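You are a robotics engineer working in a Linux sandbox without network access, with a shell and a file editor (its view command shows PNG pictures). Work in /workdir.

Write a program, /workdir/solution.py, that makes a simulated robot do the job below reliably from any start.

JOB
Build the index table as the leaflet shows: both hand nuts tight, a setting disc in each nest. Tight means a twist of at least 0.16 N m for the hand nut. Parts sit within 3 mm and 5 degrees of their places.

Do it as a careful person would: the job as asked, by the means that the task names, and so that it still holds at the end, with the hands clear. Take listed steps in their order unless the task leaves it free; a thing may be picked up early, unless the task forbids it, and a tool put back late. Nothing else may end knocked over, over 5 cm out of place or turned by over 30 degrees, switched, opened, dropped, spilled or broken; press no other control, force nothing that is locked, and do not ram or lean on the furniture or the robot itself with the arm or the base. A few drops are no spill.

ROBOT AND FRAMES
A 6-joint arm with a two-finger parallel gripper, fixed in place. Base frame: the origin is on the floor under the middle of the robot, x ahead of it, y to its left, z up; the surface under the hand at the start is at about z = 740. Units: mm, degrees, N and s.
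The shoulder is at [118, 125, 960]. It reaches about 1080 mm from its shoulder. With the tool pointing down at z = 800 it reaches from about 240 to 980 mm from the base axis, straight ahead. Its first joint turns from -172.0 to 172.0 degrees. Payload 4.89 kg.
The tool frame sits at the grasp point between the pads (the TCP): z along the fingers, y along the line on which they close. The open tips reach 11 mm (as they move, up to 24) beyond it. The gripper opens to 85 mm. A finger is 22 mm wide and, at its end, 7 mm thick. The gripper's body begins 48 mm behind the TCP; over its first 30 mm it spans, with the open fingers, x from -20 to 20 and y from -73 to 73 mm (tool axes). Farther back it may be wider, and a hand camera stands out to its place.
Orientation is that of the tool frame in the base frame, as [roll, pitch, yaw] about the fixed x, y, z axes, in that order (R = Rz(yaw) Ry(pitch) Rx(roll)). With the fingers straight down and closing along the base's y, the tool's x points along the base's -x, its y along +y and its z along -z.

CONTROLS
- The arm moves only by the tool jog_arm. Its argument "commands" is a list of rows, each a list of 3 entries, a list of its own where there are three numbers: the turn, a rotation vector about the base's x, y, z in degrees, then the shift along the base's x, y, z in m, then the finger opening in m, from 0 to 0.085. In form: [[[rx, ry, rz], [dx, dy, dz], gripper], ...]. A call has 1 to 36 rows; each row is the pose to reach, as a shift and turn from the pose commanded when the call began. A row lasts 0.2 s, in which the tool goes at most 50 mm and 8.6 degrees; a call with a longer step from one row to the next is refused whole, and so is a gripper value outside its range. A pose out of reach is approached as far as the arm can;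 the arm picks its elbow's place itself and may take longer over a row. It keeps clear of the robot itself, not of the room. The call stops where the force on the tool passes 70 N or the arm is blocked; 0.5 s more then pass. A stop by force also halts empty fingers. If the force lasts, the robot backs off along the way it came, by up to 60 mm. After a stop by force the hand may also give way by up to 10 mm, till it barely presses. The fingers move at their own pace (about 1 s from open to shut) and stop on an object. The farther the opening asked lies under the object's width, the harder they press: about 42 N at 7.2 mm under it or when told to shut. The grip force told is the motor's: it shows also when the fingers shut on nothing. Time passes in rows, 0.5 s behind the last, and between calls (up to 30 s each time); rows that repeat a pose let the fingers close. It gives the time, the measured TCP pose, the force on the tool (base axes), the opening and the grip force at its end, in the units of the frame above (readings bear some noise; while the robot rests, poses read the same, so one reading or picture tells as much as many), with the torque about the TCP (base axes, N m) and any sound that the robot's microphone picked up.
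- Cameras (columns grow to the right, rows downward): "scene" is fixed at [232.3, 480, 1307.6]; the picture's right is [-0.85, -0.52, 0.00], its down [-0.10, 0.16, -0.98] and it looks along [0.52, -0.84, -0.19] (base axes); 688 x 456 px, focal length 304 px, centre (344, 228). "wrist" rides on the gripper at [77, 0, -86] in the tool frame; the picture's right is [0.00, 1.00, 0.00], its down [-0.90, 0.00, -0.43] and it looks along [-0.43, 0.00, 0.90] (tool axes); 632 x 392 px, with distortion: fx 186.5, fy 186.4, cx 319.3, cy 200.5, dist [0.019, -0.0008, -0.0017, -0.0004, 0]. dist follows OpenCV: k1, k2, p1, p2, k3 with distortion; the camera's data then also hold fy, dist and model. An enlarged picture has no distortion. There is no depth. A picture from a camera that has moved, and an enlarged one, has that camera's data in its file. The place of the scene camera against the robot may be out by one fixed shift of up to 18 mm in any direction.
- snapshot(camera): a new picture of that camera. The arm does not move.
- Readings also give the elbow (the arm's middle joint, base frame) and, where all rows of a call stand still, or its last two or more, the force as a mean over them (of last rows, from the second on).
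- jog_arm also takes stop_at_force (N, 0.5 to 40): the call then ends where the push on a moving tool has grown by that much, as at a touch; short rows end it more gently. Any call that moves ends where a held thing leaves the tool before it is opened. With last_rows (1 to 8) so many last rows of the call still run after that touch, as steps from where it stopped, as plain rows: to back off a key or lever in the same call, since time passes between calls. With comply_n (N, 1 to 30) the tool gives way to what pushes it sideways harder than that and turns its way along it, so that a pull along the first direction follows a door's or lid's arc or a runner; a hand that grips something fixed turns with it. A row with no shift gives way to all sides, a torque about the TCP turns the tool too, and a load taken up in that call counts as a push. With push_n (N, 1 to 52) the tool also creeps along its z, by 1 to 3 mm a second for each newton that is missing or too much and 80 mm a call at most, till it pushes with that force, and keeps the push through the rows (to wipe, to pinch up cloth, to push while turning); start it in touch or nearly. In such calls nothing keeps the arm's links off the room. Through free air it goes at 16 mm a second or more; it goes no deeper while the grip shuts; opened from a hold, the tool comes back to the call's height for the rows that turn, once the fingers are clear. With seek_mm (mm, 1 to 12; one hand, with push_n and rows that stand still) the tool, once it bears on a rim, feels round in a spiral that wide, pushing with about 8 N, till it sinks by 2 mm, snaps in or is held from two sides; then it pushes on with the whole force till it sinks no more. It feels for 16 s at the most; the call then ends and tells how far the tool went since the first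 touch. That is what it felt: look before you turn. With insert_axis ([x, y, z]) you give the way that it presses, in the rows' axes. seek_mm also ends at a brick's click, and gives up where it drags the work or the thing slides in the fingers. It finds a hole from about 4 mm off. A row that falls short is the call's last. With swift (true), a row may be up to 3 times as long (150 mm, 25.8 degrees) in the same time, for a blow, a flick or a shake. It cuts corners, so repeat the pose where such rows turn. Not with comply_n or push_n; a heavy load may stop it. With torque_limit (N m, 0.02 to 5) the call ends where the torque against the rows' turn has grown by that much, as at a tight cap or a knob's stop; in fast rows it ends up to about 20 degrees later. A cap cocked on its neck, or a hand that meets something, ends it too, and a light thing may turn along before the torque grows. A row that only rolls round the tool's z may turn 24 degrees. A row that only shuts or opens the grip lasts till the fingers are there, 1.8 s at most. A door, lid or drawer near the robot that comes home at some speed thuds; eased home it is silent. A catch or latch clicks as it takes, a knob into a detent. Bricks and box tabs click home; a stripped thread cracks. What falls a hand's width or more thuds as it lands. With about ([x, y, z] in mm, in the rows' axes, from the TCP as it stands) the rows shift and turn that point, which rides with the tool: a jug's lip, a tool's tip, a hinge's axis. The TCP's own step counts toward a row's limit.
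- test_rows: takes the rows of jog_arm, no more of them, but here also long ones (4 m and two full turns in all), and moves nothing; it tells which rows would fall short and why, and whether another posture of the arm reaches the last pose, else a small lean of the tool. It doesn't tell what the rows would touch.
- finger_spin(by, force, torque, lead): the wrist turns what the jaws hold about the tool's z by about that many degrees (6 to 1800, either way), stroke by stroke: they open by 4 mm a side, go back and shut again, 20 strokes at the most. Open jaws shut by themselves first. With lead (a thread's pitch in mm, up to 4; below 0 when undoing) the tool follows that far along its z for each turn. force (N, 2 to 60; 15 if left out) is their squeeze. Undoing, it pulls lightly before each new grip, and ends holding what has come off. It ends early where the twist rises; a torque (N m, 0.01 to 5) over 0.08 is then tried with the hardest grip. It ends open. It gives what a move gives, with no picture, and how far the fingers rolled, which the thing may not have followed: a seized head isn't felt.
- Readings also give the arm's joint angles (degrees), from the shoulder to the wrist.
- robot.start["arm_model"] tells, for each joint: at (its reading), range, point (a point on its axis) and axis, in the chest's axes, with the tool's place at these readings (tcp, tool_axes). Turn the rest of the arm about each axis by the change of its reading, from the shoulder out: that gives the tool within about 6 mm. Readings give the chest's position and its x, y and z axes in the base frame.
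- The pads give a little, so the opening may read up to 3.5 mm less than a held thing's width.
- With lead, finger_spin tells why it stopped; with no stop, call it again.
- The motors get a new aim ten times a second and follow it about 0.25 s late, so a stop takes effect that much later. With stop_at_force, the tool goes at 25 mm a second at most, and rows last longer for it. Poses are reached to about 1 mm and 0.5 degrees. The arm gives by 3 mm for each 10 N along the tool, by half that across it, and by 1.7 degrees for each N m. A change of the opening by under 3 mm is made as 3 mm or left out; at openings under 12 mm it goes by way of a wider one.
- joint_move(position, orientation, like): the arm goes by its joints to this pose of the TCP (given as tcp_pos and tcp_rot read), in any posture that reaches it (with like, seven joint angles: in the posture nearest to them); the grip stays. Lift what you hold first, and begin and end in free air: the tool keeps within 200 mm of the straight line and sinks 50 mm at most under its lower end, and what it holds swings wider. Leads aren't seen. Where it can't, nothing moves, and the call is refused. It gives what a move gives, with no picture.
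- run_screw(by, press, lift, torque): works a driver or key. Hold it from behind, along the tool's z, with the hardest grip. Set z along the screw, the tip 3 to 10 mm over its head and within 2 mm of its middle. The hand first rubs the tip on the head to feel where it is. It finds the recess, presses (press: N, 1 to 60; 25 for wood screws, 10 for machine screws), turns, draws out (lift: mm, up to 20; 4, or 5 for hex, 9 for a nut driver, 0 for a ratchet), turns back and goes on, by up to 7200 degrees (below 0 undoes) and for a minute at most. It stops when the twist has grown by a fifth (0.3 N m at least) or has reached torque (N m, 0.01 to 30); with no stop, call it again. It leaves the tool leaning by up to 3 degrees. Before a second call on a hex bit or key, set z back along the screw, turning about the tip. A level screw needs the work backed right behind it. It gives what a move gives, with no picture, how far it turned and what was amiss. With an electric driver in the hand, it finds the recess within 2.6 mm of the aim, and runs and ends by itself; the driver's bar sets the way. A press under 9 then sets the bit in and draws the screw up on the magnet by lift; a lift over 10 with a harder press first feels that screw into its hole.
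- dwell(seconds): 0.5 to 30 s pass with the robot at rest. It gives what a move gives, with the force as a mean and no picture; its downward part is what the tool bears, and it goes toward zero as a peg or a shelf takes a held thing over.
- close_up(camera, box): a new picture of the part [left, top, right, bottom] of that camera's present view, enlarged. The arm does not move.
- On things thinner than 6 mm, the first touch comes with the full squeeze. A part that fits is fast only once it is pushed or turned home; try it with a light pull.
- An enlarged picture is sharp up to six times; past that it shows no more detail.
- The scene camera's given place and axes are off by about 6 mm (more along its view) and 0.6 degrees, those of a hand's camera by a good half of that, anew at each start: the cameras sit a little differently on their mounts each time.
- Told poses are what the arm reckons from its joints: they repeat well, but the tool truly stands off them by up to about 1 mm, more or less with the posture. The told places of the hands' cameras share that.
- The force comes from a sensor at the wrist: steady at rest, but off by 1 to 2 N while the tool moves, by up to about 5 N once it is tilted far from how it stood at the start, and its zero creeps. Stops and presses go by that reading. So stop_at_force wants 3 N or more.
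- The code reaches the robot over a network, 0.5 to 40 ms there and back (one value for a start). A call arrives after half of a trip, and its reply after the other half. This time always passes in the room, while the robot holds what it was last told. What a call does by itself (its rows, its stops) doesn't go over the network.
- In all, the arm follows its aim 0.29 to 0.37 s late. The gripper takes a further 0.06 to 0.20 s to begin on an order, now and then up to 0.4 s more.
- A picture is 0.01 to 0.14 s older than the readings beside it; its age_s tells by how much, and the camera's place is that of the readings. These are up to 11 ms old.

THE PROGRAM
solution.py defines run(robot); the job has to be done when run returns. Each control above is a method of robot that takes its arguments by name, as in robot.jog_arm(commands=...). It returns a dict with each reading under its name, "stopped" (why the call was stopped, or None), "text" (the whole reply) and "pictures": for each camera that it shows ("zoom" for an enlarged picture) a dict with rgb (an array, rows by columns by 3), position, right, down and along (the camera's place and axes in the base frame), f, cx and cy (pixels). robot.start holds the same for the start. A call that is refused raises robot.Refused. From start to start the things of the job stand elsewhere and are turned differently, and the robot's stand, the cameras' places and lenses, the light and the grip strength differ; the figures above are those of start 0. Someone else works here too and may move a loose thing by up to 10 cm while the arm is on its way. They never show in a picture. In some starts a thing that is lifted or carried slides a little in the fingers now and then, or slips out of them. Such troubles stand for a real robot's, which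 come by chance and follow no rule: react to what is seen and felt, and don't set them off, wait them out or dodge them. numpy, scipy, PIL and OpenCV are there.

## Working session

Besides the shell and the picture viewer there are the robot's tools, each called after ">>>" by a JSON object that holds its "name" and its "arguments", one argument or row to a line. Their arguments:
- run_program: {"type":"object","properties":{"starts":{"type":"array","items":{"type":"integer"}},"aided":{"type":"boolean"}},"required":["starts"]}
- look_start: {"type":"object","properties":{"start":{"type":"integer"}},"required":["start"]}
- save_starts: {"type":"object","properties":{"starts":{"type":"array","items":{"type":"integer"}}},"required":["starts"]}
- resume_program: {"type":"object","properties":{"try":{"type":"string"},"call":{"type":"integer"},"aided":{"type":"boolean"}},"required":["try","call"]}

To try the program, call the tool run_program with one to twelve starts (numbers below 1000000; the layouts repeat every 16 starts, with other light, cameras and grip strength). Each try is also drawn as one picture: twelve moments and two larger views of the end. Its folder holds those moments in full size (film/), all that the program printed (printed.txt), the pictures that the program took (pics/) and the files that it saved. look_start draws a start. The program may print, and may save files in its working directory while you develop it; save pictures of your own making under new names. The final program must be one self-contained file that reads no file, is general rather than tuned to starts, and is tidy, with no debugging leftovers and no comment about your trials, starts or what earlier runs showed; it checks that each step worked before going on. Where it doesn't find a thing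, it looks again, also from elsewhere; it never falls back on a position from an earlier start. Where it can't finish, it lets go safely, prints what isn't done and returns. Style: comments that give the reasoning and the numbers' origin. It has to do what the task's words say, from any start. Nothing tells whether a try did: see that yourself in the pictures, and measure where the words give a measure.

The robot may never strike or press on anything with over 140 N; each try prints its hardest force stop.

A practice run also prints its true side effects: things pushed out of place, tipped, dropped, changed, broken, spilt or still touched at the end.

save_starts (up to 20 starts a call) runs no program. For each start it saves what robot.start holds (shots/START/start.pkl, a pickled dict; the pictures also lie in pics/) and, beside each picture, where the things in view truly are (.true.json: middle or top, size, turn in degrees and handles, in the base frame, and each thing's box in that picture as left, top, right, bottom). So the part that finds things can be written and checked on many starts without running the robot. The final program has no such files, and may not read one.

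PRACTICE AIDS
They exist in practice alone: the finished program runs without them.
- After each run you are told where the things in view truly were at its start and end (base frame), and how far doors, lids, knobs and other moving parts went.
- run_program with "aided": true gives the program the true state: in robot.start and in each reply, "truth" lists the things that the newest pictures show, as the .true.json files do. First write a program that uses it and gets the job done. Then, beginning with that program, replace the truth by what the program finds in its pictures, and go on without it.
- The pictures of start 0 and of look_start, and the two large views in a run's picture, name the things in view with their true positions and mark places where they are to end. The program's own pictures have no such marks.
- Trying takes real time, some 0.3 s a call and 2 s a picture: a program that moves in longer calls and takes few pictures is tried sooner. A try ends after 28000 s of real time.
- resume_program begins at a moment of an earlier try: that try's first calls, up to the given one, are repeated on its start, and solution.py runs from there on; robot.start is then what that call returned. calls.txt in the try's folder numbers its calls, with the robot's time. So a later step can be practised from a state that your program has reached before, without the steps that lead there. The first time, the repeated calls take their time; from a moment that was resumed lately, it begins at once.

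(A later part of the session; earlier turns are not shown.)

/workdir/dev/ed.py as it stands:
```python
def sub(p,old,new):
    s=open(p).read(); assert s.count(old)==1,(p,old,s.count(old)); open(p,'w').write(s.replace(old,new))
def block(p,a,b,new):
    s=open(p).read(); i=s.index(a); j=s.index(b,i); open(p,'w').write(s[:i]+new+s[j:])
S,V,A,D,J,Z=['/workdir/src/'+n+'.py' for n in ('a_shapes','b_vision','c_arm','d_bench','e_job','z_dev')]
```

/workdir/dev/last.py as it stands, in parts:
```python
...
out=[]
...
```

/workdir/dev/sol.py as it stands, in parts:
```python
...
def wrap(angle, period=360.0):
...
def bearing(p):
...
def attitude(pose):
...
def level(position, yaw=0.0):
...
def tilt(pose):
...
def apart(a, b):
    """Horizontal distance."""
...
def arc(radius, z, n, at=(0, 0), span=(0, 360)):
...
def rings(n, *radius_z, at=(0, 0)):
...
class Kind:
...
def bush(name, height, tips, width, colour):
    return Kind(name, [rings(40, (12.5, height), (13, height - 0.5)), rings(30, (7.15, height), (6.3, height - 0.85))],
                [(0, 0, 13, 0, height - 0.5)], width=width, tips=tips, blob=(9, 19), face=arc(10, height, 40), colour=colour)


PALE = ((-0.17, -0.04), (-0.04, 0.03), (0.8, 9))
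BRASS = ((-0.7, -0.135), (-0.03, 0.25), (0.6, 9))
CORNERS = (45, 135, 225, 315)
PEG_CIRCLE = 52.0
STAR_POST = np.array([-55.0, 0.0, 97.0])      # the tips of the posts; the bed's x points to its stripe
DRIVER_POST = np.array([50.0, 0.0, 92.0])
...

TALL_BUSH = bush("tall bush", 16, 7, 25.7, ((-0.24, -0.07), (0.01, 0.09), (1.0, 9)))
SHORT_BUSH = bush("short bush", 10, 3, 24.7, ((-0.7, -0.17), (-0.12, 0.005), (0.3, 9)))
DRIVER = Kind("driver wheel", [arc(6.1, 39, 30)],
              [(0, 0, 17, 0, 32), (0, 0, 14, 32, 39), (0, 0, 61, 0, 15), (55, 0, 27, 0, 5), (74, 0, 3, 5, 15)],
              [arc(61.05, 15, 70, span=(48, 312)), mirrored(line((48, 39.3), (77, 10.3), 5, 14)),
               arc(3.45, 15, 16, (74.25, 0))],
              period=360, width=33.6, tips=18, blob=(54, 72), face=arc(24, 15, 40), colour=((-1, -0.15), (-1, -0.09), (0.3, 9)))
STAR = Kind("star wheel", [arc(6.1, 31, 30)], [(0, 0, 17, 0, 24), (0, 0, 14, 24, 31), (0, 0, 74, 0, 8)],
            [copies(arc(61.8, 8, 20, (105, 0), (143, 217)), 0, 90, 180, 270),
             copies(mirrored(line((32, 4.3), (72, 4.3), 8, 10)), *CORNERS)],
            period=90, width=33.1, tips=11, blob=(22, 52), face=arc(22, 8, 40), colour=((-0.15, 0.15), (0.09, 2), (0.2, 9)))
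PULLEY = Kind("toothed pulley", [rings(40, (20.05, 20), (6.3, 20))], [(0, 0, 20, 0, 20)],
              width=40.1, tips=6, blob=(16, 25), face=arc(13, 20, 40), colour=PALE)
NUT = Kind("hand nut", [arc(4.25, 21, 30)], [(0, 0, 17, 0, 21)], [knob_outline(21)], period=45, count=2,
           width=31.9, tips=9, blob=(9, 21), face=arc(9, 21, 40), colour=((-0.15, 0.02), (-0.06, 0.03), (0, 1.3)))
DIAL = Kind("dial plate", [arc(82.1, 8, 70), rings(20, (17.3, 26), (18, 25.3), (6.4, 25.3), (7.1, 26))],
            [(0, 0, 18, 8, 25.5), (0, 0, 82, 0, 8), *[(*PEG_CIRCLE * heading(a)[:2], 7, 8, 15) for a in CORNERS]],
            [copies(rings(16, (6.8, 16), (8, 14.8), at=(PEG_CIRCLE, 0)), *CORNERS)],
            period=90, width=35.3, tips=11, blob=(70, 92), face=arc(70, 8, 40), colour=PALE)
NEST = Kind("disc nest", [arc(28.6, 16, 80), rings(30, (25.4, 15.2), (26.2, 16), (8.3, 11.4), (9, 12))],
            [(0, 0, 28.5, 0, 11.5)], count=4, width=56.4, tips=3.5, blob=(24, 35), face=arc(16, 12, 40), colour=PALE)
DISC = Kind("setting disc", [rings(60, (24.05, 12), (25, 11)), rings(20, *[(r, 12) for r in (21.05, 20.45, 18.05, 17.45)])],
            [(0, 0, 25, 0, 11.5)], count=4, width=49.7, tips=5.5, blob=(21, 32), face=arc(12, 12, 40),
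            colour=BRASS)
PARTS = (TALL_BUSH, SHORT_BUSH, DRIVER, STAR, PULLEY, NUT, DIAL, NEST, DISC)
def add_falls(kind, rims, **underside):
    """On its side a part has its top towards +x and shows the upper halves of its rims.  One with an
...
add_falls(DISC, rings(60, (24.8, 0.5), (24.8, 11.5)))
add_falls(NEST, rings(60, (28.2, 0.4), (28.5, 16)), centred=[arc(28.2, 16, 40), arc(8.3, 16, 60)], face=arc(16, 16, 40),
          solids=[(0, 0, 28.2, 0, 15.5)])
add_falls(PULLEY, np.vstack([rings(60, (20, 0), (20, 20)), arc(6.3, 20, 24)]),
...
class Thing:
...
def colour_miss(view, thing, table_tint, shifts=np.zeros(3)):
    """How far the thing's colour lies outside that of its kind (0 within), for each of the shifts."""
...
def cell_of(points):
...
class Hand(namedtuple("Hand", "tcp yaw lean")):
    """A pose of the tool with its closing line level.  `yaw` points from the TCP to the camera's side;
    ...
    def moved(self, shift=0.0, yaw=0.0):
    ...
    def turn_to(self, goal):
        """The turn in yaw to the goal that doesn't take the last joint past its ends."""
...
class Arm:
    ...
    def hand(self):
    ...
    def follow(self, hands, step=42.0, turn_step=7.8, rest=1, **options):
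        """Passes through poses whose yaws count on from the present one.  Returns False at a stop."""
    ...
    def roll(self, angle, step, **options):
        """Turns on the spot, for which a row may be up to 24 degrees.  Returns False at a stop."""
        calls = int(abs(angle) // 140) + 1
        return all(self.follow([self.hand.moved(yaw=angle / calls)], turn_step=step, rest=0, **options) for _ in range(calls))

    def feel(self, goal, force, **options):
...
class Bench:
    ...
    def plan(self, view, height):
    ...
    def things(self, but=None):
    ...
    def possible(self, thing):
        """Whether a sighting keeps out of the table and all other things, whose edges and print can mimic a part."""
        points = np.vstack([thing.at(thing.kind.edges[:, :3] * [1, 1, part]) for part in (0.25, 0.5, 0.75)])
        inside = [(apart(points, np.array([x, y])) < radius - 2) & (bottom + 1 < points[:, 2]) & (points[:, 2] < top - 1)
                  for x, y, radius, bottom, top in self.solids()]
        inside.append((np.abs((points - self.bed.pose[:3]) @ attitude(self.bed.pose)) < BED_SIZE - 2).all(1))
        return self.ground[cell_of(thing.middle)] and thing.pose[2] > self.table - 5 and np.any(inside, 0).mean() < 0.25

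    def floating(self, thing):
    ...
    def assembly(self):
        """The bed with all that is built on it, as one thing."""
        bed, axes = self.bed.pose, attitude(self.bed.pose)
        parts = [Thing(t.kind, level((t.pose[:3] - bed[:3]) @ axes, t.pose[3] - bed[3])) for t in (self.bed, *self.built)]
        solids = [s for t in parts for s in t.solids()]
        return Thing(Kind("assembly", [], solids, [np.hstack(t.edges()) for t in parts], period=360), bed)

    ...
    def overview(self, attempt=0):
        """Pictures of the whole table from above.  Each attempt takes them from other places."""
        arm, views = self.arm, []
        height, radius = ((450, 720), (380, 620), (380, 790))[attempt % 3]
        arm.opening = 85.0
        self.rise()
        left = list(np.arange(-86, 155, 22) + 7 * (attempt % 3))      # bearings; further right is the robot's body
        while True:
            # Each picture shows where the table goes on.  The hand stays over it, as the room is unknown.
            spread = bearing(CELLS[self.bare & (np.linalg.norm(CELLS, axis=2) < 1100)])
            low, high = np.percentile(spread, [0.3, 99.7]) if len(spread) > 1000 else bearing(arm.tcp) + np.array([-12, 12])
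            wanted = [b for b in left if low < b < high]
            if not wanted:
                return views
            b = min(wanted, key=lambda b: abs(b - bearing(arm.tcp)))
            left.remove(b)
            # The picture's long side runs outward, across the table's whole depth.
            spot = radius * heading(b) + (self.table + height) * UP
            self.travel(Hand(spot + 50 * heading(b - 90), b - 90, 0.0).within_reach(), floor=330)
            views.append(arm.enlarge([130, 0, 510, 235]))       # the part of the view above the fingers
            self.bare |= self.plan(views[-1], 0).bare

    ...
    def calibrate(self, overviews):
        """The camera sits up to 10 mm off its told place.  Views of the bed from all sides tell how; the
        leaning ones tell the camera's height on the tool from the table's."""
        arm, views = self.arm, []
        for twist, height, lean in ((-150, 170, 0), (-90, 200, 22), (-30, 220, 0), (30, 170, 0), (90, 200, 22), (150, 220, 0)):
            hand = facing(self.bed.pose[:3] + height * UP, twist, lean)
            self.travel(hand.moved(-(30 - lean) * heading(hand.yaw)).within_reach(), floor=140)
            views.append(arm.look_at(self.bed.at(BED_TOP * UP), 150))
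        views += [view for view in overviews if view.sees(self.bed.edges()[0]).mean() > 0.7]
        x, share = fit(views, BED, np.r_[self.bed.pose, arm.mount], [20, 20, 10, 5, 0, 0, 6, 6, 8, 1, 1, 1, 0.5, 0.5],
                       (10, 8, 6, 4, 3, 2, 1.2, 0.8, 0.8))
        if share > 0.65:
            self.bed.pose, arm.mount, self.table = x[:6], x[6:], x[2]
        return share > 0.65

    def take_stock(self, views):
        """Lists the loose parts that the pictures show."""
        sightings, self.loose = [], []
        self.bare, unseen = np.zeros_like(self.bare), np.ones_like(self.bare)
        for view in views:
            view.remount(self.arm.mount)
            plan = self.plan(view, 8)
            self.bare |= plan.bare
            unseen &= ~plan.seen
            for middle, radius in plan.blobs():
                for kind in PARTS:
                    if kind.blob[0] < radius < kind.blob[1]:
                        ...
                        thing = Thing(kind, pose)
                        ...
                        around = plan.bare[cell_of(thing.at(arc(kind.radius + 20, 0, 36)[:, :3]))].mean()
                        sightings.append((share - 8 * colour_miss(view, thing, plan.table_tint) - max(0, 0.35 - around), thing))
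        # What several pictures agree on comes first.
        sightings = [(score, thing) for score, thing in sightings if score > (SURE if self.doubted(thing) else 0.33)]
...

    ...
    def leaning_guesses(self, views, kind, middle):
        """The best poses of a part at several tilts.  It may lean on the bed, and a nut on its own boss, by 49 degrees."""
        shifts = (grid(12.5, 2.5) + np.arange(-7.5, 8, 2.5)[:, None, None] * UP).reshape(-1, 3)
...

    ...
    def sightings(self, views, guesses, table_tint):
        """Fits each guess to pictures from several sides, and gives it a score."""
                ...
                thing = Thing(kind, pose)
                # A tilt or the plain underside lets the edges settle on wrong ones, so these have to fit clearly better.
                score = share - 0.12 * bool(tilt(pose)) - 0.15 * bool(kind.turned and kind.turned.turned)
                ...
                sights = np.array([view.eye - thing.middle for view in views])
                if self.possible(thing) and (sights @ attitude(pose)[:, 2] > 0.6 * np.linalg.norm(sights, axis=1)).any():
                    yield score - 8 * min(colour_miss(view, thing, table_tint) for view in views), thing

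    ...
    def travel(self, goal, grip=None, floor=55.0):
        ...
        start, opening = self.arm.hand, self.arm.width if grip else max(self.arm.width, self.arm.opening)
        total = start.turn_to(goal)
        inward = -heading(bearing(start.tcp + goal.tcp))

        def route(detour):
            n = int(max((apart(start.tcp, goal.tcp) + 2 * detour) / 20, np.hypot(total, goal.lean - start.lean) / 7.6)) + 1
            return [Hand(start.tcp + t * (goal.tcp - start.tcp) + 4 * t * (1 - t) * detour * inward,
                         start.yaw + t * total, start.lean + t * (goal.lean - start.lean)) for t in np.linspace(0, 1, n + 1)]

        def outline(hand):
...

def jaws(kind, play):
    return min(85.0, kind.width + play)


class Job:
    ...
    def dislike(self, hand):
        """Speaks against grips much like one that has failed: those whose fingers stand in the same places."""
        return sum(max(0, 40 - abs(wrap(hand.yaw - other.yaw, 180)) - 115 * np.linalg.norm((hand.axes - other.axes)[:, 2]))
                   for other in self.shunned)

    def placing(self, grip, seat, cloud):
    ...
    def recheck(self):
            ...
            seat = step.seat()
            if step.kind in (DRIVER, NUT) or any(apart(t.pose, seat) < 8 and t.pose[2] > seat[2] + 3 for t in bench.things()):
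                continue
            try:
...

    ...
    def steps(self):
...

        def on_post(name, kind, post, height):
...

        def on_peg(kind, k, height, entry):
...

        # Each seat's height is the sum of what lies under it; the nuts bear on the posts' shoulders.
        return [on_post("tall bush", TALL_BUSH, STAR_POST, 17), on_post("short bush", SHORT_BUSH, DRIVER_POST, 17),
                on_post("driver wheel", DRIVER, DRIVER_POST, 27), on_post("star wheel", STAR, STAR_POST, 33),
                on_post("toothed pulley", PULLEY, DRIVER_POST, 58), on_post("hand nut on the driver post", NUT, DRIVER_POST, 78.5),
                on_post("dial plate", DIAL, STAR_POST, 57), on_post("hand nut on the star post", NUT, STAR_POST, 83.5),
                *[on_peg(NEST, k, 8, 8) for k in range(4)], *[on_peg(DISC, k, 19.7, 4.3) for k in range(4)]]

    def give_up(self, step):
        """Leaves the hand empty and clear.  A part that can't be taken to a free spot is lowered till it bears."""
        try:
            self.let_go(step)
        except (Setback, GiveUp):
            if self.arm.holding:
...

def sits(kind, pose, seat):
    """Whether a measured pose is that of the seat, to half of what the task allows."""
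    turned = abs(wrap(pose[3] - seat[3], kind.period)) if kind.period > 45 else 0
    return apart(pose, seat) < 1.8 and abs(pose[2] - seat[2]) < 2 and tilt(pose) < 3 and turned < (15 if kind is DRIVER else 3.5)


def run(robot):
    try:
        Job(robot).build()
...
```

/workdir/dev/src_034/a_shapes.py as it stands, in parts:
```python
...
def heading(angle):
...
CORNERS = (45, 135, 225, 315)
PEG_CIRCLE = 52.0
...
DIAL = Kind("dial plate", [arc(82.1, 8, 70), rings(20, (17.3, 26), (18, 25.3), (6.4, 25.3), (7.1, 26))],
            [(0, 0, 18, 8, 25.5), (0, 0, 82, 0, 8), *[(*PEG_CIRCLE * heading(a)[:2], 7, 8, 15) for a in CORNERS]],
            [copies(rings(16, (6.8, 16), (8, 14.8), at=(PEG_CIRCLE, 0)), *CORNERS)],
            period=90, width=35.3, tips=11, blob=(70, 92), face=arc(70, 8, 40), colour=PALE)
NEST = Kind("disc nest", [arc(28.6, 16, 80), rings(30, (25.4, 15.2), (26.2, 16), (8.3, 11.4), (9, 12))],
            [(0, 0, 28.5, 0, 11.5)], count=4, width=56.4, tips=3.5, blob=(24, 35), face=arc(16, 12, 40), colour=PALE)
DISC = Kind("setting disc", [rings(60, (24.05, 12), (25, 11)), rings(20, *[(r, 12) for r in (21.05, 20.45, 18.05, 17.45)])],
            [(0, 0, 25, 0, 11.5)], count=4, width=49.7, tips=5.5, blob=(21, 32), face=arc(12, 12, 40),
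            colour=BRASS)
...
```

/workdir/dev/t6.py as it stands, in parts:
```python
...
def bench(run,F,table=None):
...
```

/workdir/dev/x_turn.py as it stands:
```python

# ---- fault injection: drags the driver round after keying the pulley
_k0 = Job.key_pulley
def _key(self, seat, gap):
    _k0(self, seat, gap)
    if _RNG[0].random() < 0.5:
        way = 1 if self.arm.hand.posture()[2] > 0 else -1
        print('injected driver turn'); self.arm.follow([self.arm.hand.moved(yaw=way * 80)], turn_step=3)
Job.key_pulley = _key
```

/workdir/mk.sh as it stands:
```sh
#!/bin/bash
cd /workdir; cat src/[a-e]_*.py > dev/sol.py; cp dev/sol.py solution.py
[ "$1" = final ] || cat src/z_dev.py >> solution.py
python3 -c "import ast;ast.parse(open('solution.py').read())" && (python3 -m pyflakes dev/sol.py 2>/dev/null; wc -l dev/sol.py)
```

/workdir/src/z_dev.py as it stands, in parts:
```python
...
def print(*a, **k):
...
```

```bash
cd /workdir; cat > /tmp/e3.py <<'E'
from ed import *
sub(S,'''    return Kind(name, [rings(40, (12.5, height), (13, height - 0.5)), rings(30, (7.15, height), (6.3, height - 0.85))],
                [(0, 0, 13, 0, height - 0.5)], width=width, tips=tips, blob=(9, 19), face=arc(10, height, 40), colour=colour)
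''','''    return Kind(name, [rings(40, (12.5, height), (13, height - 0.5)), rings(30, (7.15, height), (6.3, height - 0.85))],
                [(0, 0, 13, 0, height - 0.5)], width=width, tips=tips, blob=(9, 19), face=arc(10, height, 40),
                colour=colour)
''')
sub(S,'''              period=360, width=33.6, tips=18, blob=(54, 72), face=arc(24, 15, 40), colour=((-1, -0.15), (-1, -0.09), (0.3, 9)))
''','''              period=360, width=33.6, tips=18, blob=(54, 72), face=arc(24, 15, 40), colour=RED)
''')
sub(S,'''            period=90, width=33.1, tips=11, blob=(22, 52), face=arc(22, 8, 40), colour=((-0.15, 0.15), (0.09, 2), (0.2, 9)))
''','''            period=90, width=33.1, tips=11, blob=(22, 52), face=arc(22, 8, 40), colour=GREEN)
''')
sub(S,'''face=arc(9, 21, 40), colour=((-0.15, 0.02), (-0.06, 0.03), (0, 1.3)))''','''face=arc(9, 21, 40), colour=BLACK)''')
sub(S,'''bush("tall bush", 16, 7, 25.7, ((-0.24, -0.07), (0.01, 0.09), (1.0, 9)))''','''bush("tall bush", 16, 7, 25.7, IVORY)''')
sub(S,'''bush("short bush", 10, 3, 24.7, ((-0.7, -0.17), (-0.12, 0.005), (0.3, 9)))''','''bush("short bush", 10, 3, 24.7, BRONZE)''')
sub(S,'''BRASS = ((-0.7, -0.135), (-0.03, 0.25), (0.6, 9))
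''','''IVORY = ((-0.24, -0.07), (0.01, 0.09), (1.0, 9))
BRASS = ((-0.7, -0.135), (-0.03, 0.25), (0.6, 9))
BRONZE = ((-0.7, -0.17), (-0.12, 0.005), (0.3, 9))
RED = ((-1, -0.15), (-1, -0.09), (0.3, 9))
GREEN = ((-0.15, 0.15), (0.09, 2), (0.2, 9))
BLACK = ((-0.15, 0.02), (-0.06, 0.03), (0, 1.3))

''')
sub(S,'''            [(0, 0, 25, 0, 11.5)], count=4, width=49.7, tips=5.5, blob=(21, 32), face=arc(12, 12, 40),
            colour=BRASS)''','''            [(0, 0, 25, 0, 11.5)], count=4, width=49.7, tips=5.5, blob=(21, 32), face=arc(12, 12, 40), colour=BRASS)''')
sub(S,'''add_falls(NEST, rings(60, (28.2, 0.4), (28.5, 16)), centred=[arc(28.2, 16, 40), arc(8.3, 16, 60)], face=arc(16, 16, 40),
          solids=[(0, 0, 28.2, 0, 15.5)])''','''add_falls(NEST, rings(60, (28.2, 0.4), (28.5, 16)),
          centred=[arc(28.2, 16, 40), arc(8.3, 16, 60)], face=arc(16, 16, 40), solids=[(0, 0, 28.2, 0, 15.5)])''')
sub(A,'''        return all(self.follow([self.hand.moved(yaw=angle / calls)], turn_step=step, rest=0, **options) for _ in range(calls))''','''        return all(self.follow([self.hand.moved(yaw=angle / calls)], turn_step=step, rest=0, **options)
                   for _ in range(calls))''')
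sub(D,'''        inside = [(apart(points, np.array([x, y])) < radius - 2) & (bottom + 1 < points[:, 2]) & (points[:, 2] < top - 1)
''','''        z = points[:, 2]
        inside = [(apart(points, np.array([x, y])) < radius - 2) & (bottom + 1 < z) & (z < top - 1)
''')
sub(D,'''        return self.ground[cell_of(thing.middle)] and thing.pose[2] > self.table - 5 and np.any(inside, 0).mean() < 0.25
''','''        on_table = self.ground[cell_of(thing.middle)] and thing.pose[2] > self.table - 5
        return on_table and np.any(inside, 0).mean() < 0.25
''')
sub(D,'''        parts = [Thing(t.kind, level((t.pose[:3] - bed[:3]) @ axes, t.pose[3] - bed[3])) for t in (self.bed, *self.built)]
''','''        parts = [Thing(t.kind, level((t.pose[:3] - bed[:3]) @ axes, t.pose[3] - bed[3]))
                 for t in (self.bed, *self.built)]
''')
sub(D,'''            low, high = np.percentile(spread, [0.3, 99.7]) if len(spread) > 1000 else bearing(arm.tcp) + np.array([-12, 12])
''','''            if len(spread) < 1000:
                spread = bearing(arm.tcp) + np.array([-12, 12])
            low, high = np.percentile(spread, [0.3, 99.7])
''')
sub(D,'''        for twist, height, lean in ((-150, 170, 0), (-90, 200, 22), (-30, 220, 0), (30, 170, 0), (90, 200, 22), (150, 220, 0)):
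''','''        for twist, height, lean in zip(range(-150, 151, 60), (170, 200, 220) * 2, (0, 22, 0) * 2):
''')
sub(D,'''                        sightings.append((share - 8 * colour_miss(view, thing, plan.table_tint) - max(0, 0.35 - around), thing))
''','''                        score = share - 8 * colour_miss(view, thing, plan.table_tint) - max(0, 0.35 - around)
                        sightings.append((score, thing))
''')
sub(D,'''        """The best poses of a part at several tilts.  It may lean on the bed, and a nut on its own boss, by 49 degrees."""''','''        """The best poses of a part at several tilts.  It may lean on the bed; a nut rests on its boss at 49 degrees."""''')
sub(D,'''                # A tilt or the plain underside lets the edges settle on wrong ones, so these have to fit clearly better.''','''                # A tilt or the plain underside lets the edges settle on wrong ones, so these have to fit better.''')
sub(D,'''                if self.possible(thing) and (sights @ attitude(pose)[:, 2] > 0.6 * np.linalg.norm(sights, axis=1)).any():
''','''                faced = (sights @ attitude(pose)[:, 2] > 0.6 * np.linalg.norm(sights, axis=1)).any()
                if faced and self.possible(thing):
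''')
sub(D,'''            n = int(max((apart(start.tcp, goal.tcp) + 2 * detour) / 20, np.hypot(total, goal.lean - start.lean) / 7.6)) + 1
            return [Hand(start.tcp + t * (goal.tcp - start.tcp) + 4 * t * (1 - t) * detour * inward,
                         start.yaw + t * total, start.lean + t * (goal.lean - start.lean)) for t in np.linspace(0, 1, n + 1)]
''','''            n = int(max((apart(start.tcp, goal.tcp) + 2 * detour) / 20, np.hypot(total, tipping) / 7.6)) + 1
            return [Hand(start.tcp + t * (goal.tcp - start.tcp) + 4 * t * (1 - t) * detour * inward,
                         start.yaw + t * total, start.lean + t * tipping) for t in np.linspace(0, 1, n + 1)]
''')
sub(D,'''        total = start.turn_to(goal)
''','''        total, tipping = start.turn_to(goal), goal.lean - start.lean
''')
sub(J,'''        return sum(max(0, 40 - abs(wrap(hand.yaw - other.yaw, 180)) - 115 * np.linalg.norm((hand.axes - other.axes)[:, 2]))
                   for other in self.shunned)
''','''        return sum(max(0, 40 - abs(wrap(hand.yaw - other.yaw, 180))
                       - 2 * np.degrees(np.linalg.norm((hand.axes - other.axes)[:, 2]))) for other in self.shunned)
''')
sub(J,'''            if step.kind in (DRIVER, NUT) or any(apart(t.pose, seat) < 8 and t.pose[2] > seat[2] + 3 for t in bench.things()):
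''','''            covered = any(apart(t.pose, seat) < 8 and t.pose[2] > seat[2] + 3 for t in bench.things())
            if covered or step.kind in (DRIVER, NUT):
''')
sub(J,'''        return [on_post("tall bush", TALL_BUSH, STAR_POST, 17), on_post("short bush", SHORT_BUSH, DRIVER_POST, 17),
                on_post("driver wheel", DRIVER, DRIVER_POST, 27), on_post("star wheel", STAR, STAR_POST, 33),
                on_post("toothed pulley", PULLEY, DRIVER_POST, 58), on_post("hand nut on the driver post", NUT, DRIVER_POST, 78.5),
                on_post("dial plate", DIAL, STAR_POST, 57), on_post("hand nut on the star post", NUT, STAR_POST, 83.5),
                *[on_peg(NEST, k, 8, 8) for k in range(4)], *[on_peg(DISC, k, 19.7, 4.3) for k in range(4)]]
''','''        return [on_post("tall bush", TALL_BUSH, STAR_POST, 17),
                on_post("short bush", SHORT_BUSH, DRIVER_POST, 17),
                on_post("driver wheel", DRIVER, DRIVER_POST, 27),
                on_post("star wheel", STAR, STAR_POST, 33),
                on_post("toothed pulley", PULLEY, DRIVER_POST, 58),
                on_post("hand nut on the driver post", NUT, DRIVER_POST, 78.5),
                on_post("dial plate", DIAL, STAR_POST, 57),
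                on_post("hand nut on the star post", NUT, STAR_POST, 83.5),
                *[on_peg(NEST, k, 8, 8) for k in range(4)],
                *[on_peg(DISC, k, 19.7, 4.3) for k in range(4)]]
''')
block(J,'def sits(kind, pose, seat):','def run(robot):','')
sub(J,'''def jaws(kind, play):''','''def sits(kind, pose, seat):
    """Whether a measured pose is that of the seat, with a margin to what the task allows.  The driver is aimed later."""
    turned = abs(wrap(pose[3] - seat[3], kind.period)) if kind.period > 45 else 0
    return (apart(pose, seat) < 1.8 and abs(pose[2] - seat[2]) < 2 and tilt(pose) < 3
            and turned < (15 if kind is DRIVER else 3.5))


def jaws(kind, play):''')
sub(J,"with a margin to what the task allows.  The driver is aimed later.","well within what the task allows.  The driver is aimed later.")
E
PYTHONPATH=dev python3 /tmp/e3.py; ./mk.sh;  awk 'length>120{print FILENAME":"FNR": "length}' src/[a-e]*.py | tr '\n' ' '
cat > dev/unused.py <<'E'
import ast,re,collections
src=open('/workdir/dev/sol.py').read(); t=ast.parse(src)
words=collections.Counter(re.findall(r'[A-Za-z_]\w*',re.sub(r'#.*','',src)))
for n in ast.walk(t):
    if isinstance(n,(ast.FunctionDef,ast.ClassDef)) and words[n.name]<2: print('unused def',n.name)
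    if isinstance(n,ast.FunctionDef):
        st={x.id for x in ast.walk(n) if isinstance(x,ast.Name) and isinstance(x.ctx,ast.Store)}|{a.arg for a in n.args.args}
        ld={x.id for x in ast.walk(n) if isinstance(x,ast.Name) and isinstance(x.ctx,ast.Load)}
        if st-ld-{'_','self'}: print(n.name,st-ld-{'_'})
    if isinstance(n,ast.Attribute) and isinstance(n.ctx,ast.Store) and not any(isinstance(x,ast.Attribute) and isinstance(x.ctx,ast.Load) and x.attr==n.attr for x in ast.walk(t)): print('attr',n.attr)
for n in t.body:
    if isinstance(n,ast.Assign):
        for x in ast.walk(n.targets[0]):
            if isinstance(x,ast.Name) and words[x.id]<2: print('unused',x.id)
    if isinstance(n,(ast.Import,ast.ImportFrom)):
        for a in n.names:
            if words[a.asname or a.name]<2: print('import',a.name)
import builtins,symtable
g={s.get_name() for s in symtable.symtable(src,'s','exec').get_symbols() if s.is_assigned() or s.is_imported()}|set(dir(builtins))
def walk(s):
    for x in s.get_symbols():
        if x.is_global() and x.get_name() not in g: print('undefined',s.get_name(),x.get_name())
    for c in s.get_children(): walk(c)
walk(symtable.symtable(src,'s','exec'))
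E
python3 dev/unused.py; sed -i 's#(python3 -m pyflakes dev/sol.py 2>/dev/null;#(python3 dev/unused.py;#' mk.sh; cd dev; python3 last.py 034_start20:20 2>/dev/null; python3 -c "
import cv2; im=cv2.imread('/workdir/pics/leaflet.png'); print(im.shape)"
```

```text
1725 dev/sol.py
src/a_shapes.py:186: 124 unused def run
unused def __post_init__
(1363, 1745, 3)
```

View /workdir/pics/leaflet.png

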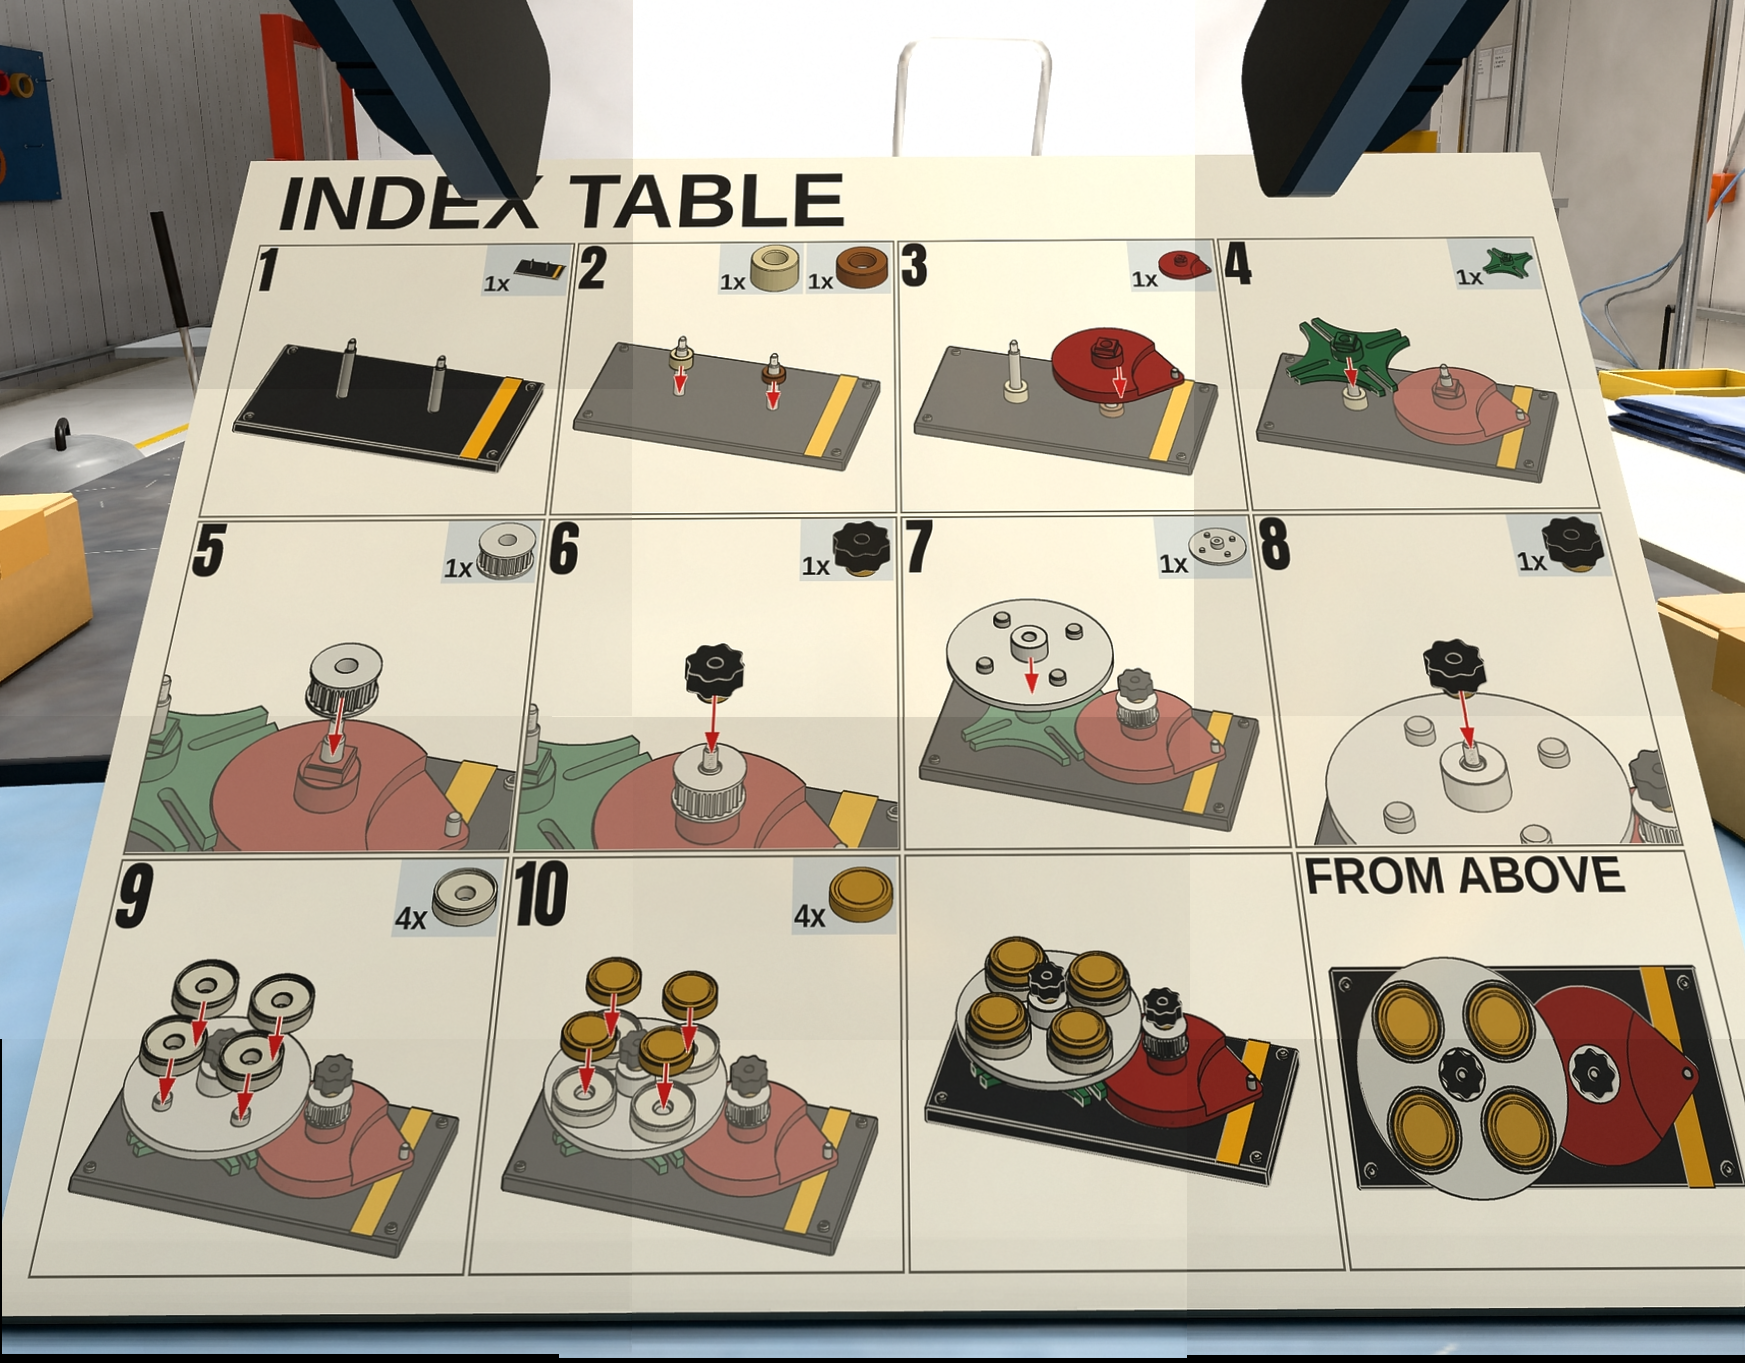

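```bash
cd /workdir; PYTHONPATH=dev python3 - <<'E'
from ed import *
sub(S,'''            [(0, 0, 18, 8, 25.5), (0, 0, 82, 0, 8), *[(*PEG_CIRCLE * heading(a)[:2], 7, 8, 15) for a in CORNERS]],''','''            [(0, 0, 18, 8, 25.5), (0, 0, 82, 0, 8), *[(*PEG_CIRCLE * heading(a)[:2], 7, 8, 15) for a in CORNERS]],''')
E
sed -n 186p src/a_shapes.py; PYTHONPATH=dev python3 - <<'E'
from ed import *
sub(S,'''NEST = Kind("disc nest", [arc(28.6, 16, 80), rings(30, (25.4, 15.2), (26.2, 16), (8.3, 11.4), (9, 12))],''','''NEST = Kind("disc nest", [arc(28.6, 16, 80), rings(30, (25.4, 15.2), (26.2, 16), (8.3, 11.4), (9, 12))],''')
sub(S,'''DISC = Kind("setting disc", [rings(60, (24.05, 12), (25, 11)), rings(20, *[(r, 12) for r in (21.05, 20.45, 18.05, 17.45)])],''','''DISC = Kind("setting disc",
            [rings(60, (24.05, 12), (25, 11)), rings(20, *[(r, 12) for r in (21.05, 20.45, 18.05, 17.45)])],''')
E
sed -i "s/words\[n.name\]<2: print/words[n.name]<2 and n.name not in ('run','__post_init__'): print/" dev/unused.py
./mk.sh; cat dev/x_drop.py dev/x_turn.py >> solution.py; echo "_P = {k: 0.15 for k in _P}; _P['hand nut'] = 0.8; _P['setting disc'] = 0.4; _P['disc nest'] = 0.3" >> solution.py
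```

```text
DISC = Kind("setting disc", [rings(60, (24.05, 12), (25, 11)), rings(20, *[(r, 12) for r in (21.05, 20.45, 18.05, 17.45)])],
1726 dev/sol.py
```

>>> {"name": "run_program", "arguments": {
  "starts": [18,20,22,38]
}}

```text
start 18: the program ran to its end; ended at 1011 s after 594 calls; force stops 0; side effects: none; picture: runs/035_start18/film.png
truly, at the start (base frame, mm): bed plate middle [475.0, -461.0, 788.0], turned -135.0 degrees; short bush middle [283.0, -351.0, 745.0], turned 46.0 degrees; tall bush middle [388.0, -221.0, 748.0], turned -139.0 degrees; driver wheel middle [207.0, -564.0, 759.0], turned -131.0 degrees; star wheel middle [296.0, -749.0, 755.0], turned -142.0 degrees; toothed pulley middle [344.0, -417.0, 750.0], turned 105.0 degrees; dial plate middle [583.0, -195.0, 753.0], turned -135.0 degrees; disc nest middle [824.0, -365.0, 748.0], turned -20.0 degrees; setting disc middle [89.0, -643.0, 746.0], turned 150.0 degrees; disc nest middle [388.0, -321.0, 748.0], turned -12.0 degrees; setting disc middle [153.0, -724.0, 746.0], turned -15.0 degrees; disc nest middle [814.0, -183.0, 748.0], turned 67.0 degrees; setting disc middle [187.0, -812.0, 746.0], turned -46.0 degrees; disc nest middle [665.0, -77.0, 748.0], turned 160.0 degrees; setting disc middle [365.0, -900.0, 746.0], turned 96.0 degrees; hand nut middle [57.0, -567.0, 750.0], turned 118.0 degrees
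truly, at the end (base frame, mm): bed plate middle [475.0, -461.0, 788.0], turned -135.0 degrees; driver wheel middle [431.0, -504.0, 786.0], turned -136.0 degrees; toothed pulley middle [439.0, -496.0, 808.0], turned 136.0 degrees; dial plate middle [514.0, -422.0, 810.0], turned -135.0 degrees; disc nest middle [565.0, -423.0, 813.0], turned 10.0 degrees; setting disc middle [565.0, -423.0, 823.0], turned -46.0 degrees; disc nest middle [513.0, -474.0, 813.0], turned -12.0 degrees; setting disc middle [512.0, -474.0, 823.0], turned 16.0 degrees; disc nest middle [462.0, -422.0, 813.0], turned 82.0 degrees; setting disc middle [461.0, -422.0, 823.0], turned -1.0 degrees; disc nest middle [514.0, -370.0, 813.0], turned 130.0 degrees; setting disc middle [513.0, -370.0, 823.0], turned 126.0 degrees; hand nut middle [514.0, -422.0, 834.0], turned 157.0 degrees; hand nut middle [439.0, -496.0, 829.0], turned -176.0 degrees; leaflet middle [652.0, -725.0, 873.0], turned -144.0 degrees
toothed pulley: the toothed pulley isn't where it was
injected driver turn
hand nut on the driver post: injected drop at 66 mm
hand nut on the driver post: the hand nut isn't where it was
setting disc 2: injected drop at 6 mm
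All steps are done.

start 20: the program ran to its end; ended at 7100 s after 1991 calls; force stops 0; side effects: none; picture: runs/035_start20/film.png
truly, at the start (base frame, mm): bed plate middle [505.0, -515.0, 788.0], turned -132.0 degrees; driver wheel middle [150.0, -559.0, 759.0], turned -34.0 degrees; star wheel middle [339.0, -697.0, 755.0], turned -119.0 degrees; dial plate middle [604.0, -207.0, 753.0], turned -137.0 degrees; setting disc middle [212.0, -735.0, 746.0], turned 41.0 degrees; setting disc middle [65.0, -806.0, 746.0], turned -162.0 degrees; disc nest middle [787.0, -143.0, 748.0], turned 55.0 degrees; setting disc middle [297.0, -971.0, 746.0], turned -105.0 degrees; setting disc middle [302.0, -834.0, 746.0], turned 61.0 degrees; hand nut middle [93.0, -717.0, 750.0], turned -6.0 degrees
truly, at the end (base frame, mm): bed plate middle [504.0, -515.0, 788.0], turned -132.0 degrees; driver wheel middle [464.0, -561.0, 786.0], turned -132.0 degrees; star wheel middle [541.0, -474.0, 788.0], turned -132.0 degrees; toothed pulley middle [471.0, -553.0, 808.0], turned 138.0 degrees; dial plate middle [541.0, -474.0, 810.0], turned -132.0 degrees; disc nest middle [543.0, -526.0, 813.0], turned -45.0 degrees; setting disc middle [543.0, -526.0, 823.0], turned 41.0 degrees; disc nest middle [490.0, -477.0, 813.0], turned -46.0 degrees; disc nest middle [593.0, -472.0, 813.0], turned 70.0 degrees; setting disc middle [538.0, -422.0, 823.0], turned -75.0 degrees; disc nest middle [538.0, -422.0, 813.0], turned -4.0 degrees; setting disc middle [593.0, -471.0, 823.0], turned 136.0 degrees; hand nut middle [541.0, -474.0, 834.0], turned 28.0 degrees; hand nut middle [471.0, -552.0, 829.0], turned -122.0 degrees; leaflet middle [614.0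, -721.0, 873.0], turned -134.0 degrees
driver wheel: injected drop at 111 mm
driver wheel: the driver wheel isn't where it was
driver wheel: the driver wheel isn't where it was
toothed pulley: injected drop at 60 mm
injected driver turn
hand nut on the driver post: injected drop at 9 mm
disc nest 1: injected drop at 1 mm
disc nest 3: injected drop at 33 mm
disc nest 4: the disc nest isn't where it was
disc nest 4: the disc nest isn't where it was
disc nest 4: the disc nest isn't where it was
disc nest 4: the disc nest isn't where it was
setting disc 4: injected drop at 9 mm
setting disc 4: the setting disc isn't where it was
setting disc 4: the setting disc isn't where it was
setting disc 4: the setting disc isn't where it was
setting disc 4: the setting disc isn't where it was
setting disc 4: the setting disc isn't where it was
setting disc 4: the setting disc isn't where it was
setting disc 4: the setting disc isn't where it was
setting disc 4: the setting disc isn't where it was
setting disc 4: the setting disc isn't where it was
setting disc 4: the setting disc isn't between the fingers
setting disc 4: the setting disc isn't where it was
Not done (the setting disc isn't where it was): setting disc 4

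start 22: the program ran to its end; ended at 1291 s after 687 calls; force stops 0; side effects: none; picture: runs/035_start22/film.png
truly, at the start (base frame, mm): bed plate middle [502.0, -498.0, 788.0], turned -137.0 degrees; short bush middle [695.0, -491.0, 745.0], turned 46.0 degrees; tall bush middle [478.0, -302.0, 748.0], turned -100.0 degrees; driver wheel middle [226.0, -604.0, 759.0], turned -136.0 degrees; star wheel middle [355.0, -729.0, 755.0], turned -127.0 degrees; toothed pulley middle [273.0, -478.0, 750.0], turned -65.0 degrees; dial plate middle [651.0, -175.0, 753.0], turned 40.0 degrees; disc nest middle [699.0, -362.0, 748.0], turned 23.0 degrees; setting disc middle [181.0, -867.0, 746.0], turned -17.0 degrees; disc nest middle [843.0, -400.0, 748.0], turned 37.0 degrees; setting disc middle [427.0, -883.0, 746.0], turned 179.0 degrees; disc nest middle [758.0, -77.0, 748.0], turned 127.0 degrees; setting disc middle [157.0, -731.0, 746.0], turned 172.0 degrees; disc nest middle [822.0, -306.0, 748.0], turned 39.0 degrees; setting disc middle [581.0, -592.0, 746.0], turned -40.0 degrees; hand nut middle [117.0, -665.0, 750.0], turned -136.0 degrees
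truly, at the end (base frame, mm): bed plate middle [502.0, -498.0, 788.0], turned -137.0 degrees; driver wheel middle [457.0, -539.0, 786.0], turned -136.0 degrees; toothed pulley middle [466.0, -531.0, 808.0], turned 43.0 degrees; dial plate middle [543.0, -460.0, 810.0], turned 43.0 degrees; disc nest middle [540.0, -512.0, 813.0], turned -8.0 degrees; setting disc middle [491.0, -458.0, 823.0], turned 100.0 degrees; disc nest middle [594.0, -463.0, 813.0], turned 67.0 degrees; setting disc middle [594.0, -462.0, 823.0], turned 178.0 degrees; disc nest middle [491.0, -458.0, 813.0], turned 127.0 degrees; setting disc middle [545.0, -409.0, 823.0], turned -158.0 degrees; disc nest middle [545.0, -408.0, 813.0], turned 62.0 degrees; setting disc middle [540.0, -512.0, 823.0], turned -58.0 degrees; hand nut middle [542.0, -460.0, 834.0], turned -115.0 degrees; hand nut middle [465.0, -532.0, 829.0], turned 7.0 degrees; leaflet middle [743.0, -683.0, 873.0], turned -136.0 degrees
injected driver turn
hand nut on the driver post: the hand nut isn't where it was
hand nut on the star post: injected drop at 2 mm
hand nut on the star post: the hand nut lies out of reach
disc nest 3: injected drop at 54 mm
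setting disc 1: injected drop at 48 mm
setting disc 2: injected drop at 111 mm
setting disc 4: injected drop at 98 mm
All steps are done.

start 38: the program ran to its end; ended at 1152 s after 446 calls; force stops 0; side effects: none; picture: runs/035_start38/film.png
truly, at the start (base frame, mm): bed plate middle [502.0, -498.0, 788.0], turned -137.0 degrees; short bush middle [695.0, -490.0, 745.0], turned 46.0 degrees; tall bush middle [478.0, -301.0, 748.0], turned -100.0 degrees; driver wheel middle [226.0, -604.0, 759.0], turned -136.0 degrees; star wheel middle [355.0, -729.0, 755.0], turned -127.0 degrees; toothed pulley middle [273.0, -478.0, 750.0], turned -65.0 degrees; dial plate middle [651.0, -175.0, 753.0], turned 40.0 degrees; disc nest middle [699.0, -362.0, 748.0], turned 23.0 degrees; setting disc middle [182.0, -867.0, 746.0], turned -17.0 degrees; disc nest middle [843.0, -399.0, 748.0], turned 37.0 degrees; setting disc middle [427.0, -883.0, 746.0], turned 179.0 degrees; disc nest middle [758.0, -77.0, 748.0], turned 127.0 degrees; setting disc middle [157.0, -731.0, 746.0], turned 172.0 degrees; disc nest middle [822.0, -306.0, 748.0], turned 39.0 degrees; setting disc middle [581.0, -592.0, 746.0], turned -40.0 degrees; hand nut middle [117.0, -665.0, 750.0], turned -136.0 degrees
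truly, at the end (base frame, mm): bed plate middle [502.0, -498.0, 788.0], turned -137.0 degrees; driver wheel middle [457.0, -539.0, 786.0], turned -137.0 degrees; star wheel middle [542.0, -460.0, 788.0], turned -137.0 degrees; toothed pulley middle [466.0, -531.0, 808.0], turned 44.0 degrees; dial plate middle [542.0, -460.0, 810.0], turned 43.0 degrees; disc nest middle [699.0, -362.0, 748.0], turned 23.0 degrees; setting disc middle [182.0, -867.0, 746.0], turned -17.0 degrees; disc nest middle [843.0, -399.0, 748.0], turned 37.0 degrees; setting disc middle [427.0, -883.0, 746.0], turned 179.0 degrees; disc nest middle [758.0, -77.0, 748.0], turned 127.0 degrees; setting disc middle [157.0, -731.0, 746.0], turned 172.0 degrees; disc nest middle [822.0, -306.0, 748.0], turned 39.0 degrees; setting disc middle [581.0, -592.0, 746.0], turned -40.0 degrees; hand nut middle [390.0, -535.0, 770.0], turned -115.0 degrees; hand nut middle [465.0, -532.0, 829.0], turned -82.0 degrees
star wheel: injected drop at 74 mm
toothed pulley: injected drop at 4 mm
injected driver turn
hand nut on the driver post: injected drop at 31 mm
hand nut on the star post: injected drop at 113 mm
Not done (no hand nut was found): hand nut on the star post, disc nest 1, disc nest 2, disc nest 3, disc nest 4, setting disc 1, setting disc 2, setting disc 3, setting disc 4
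```

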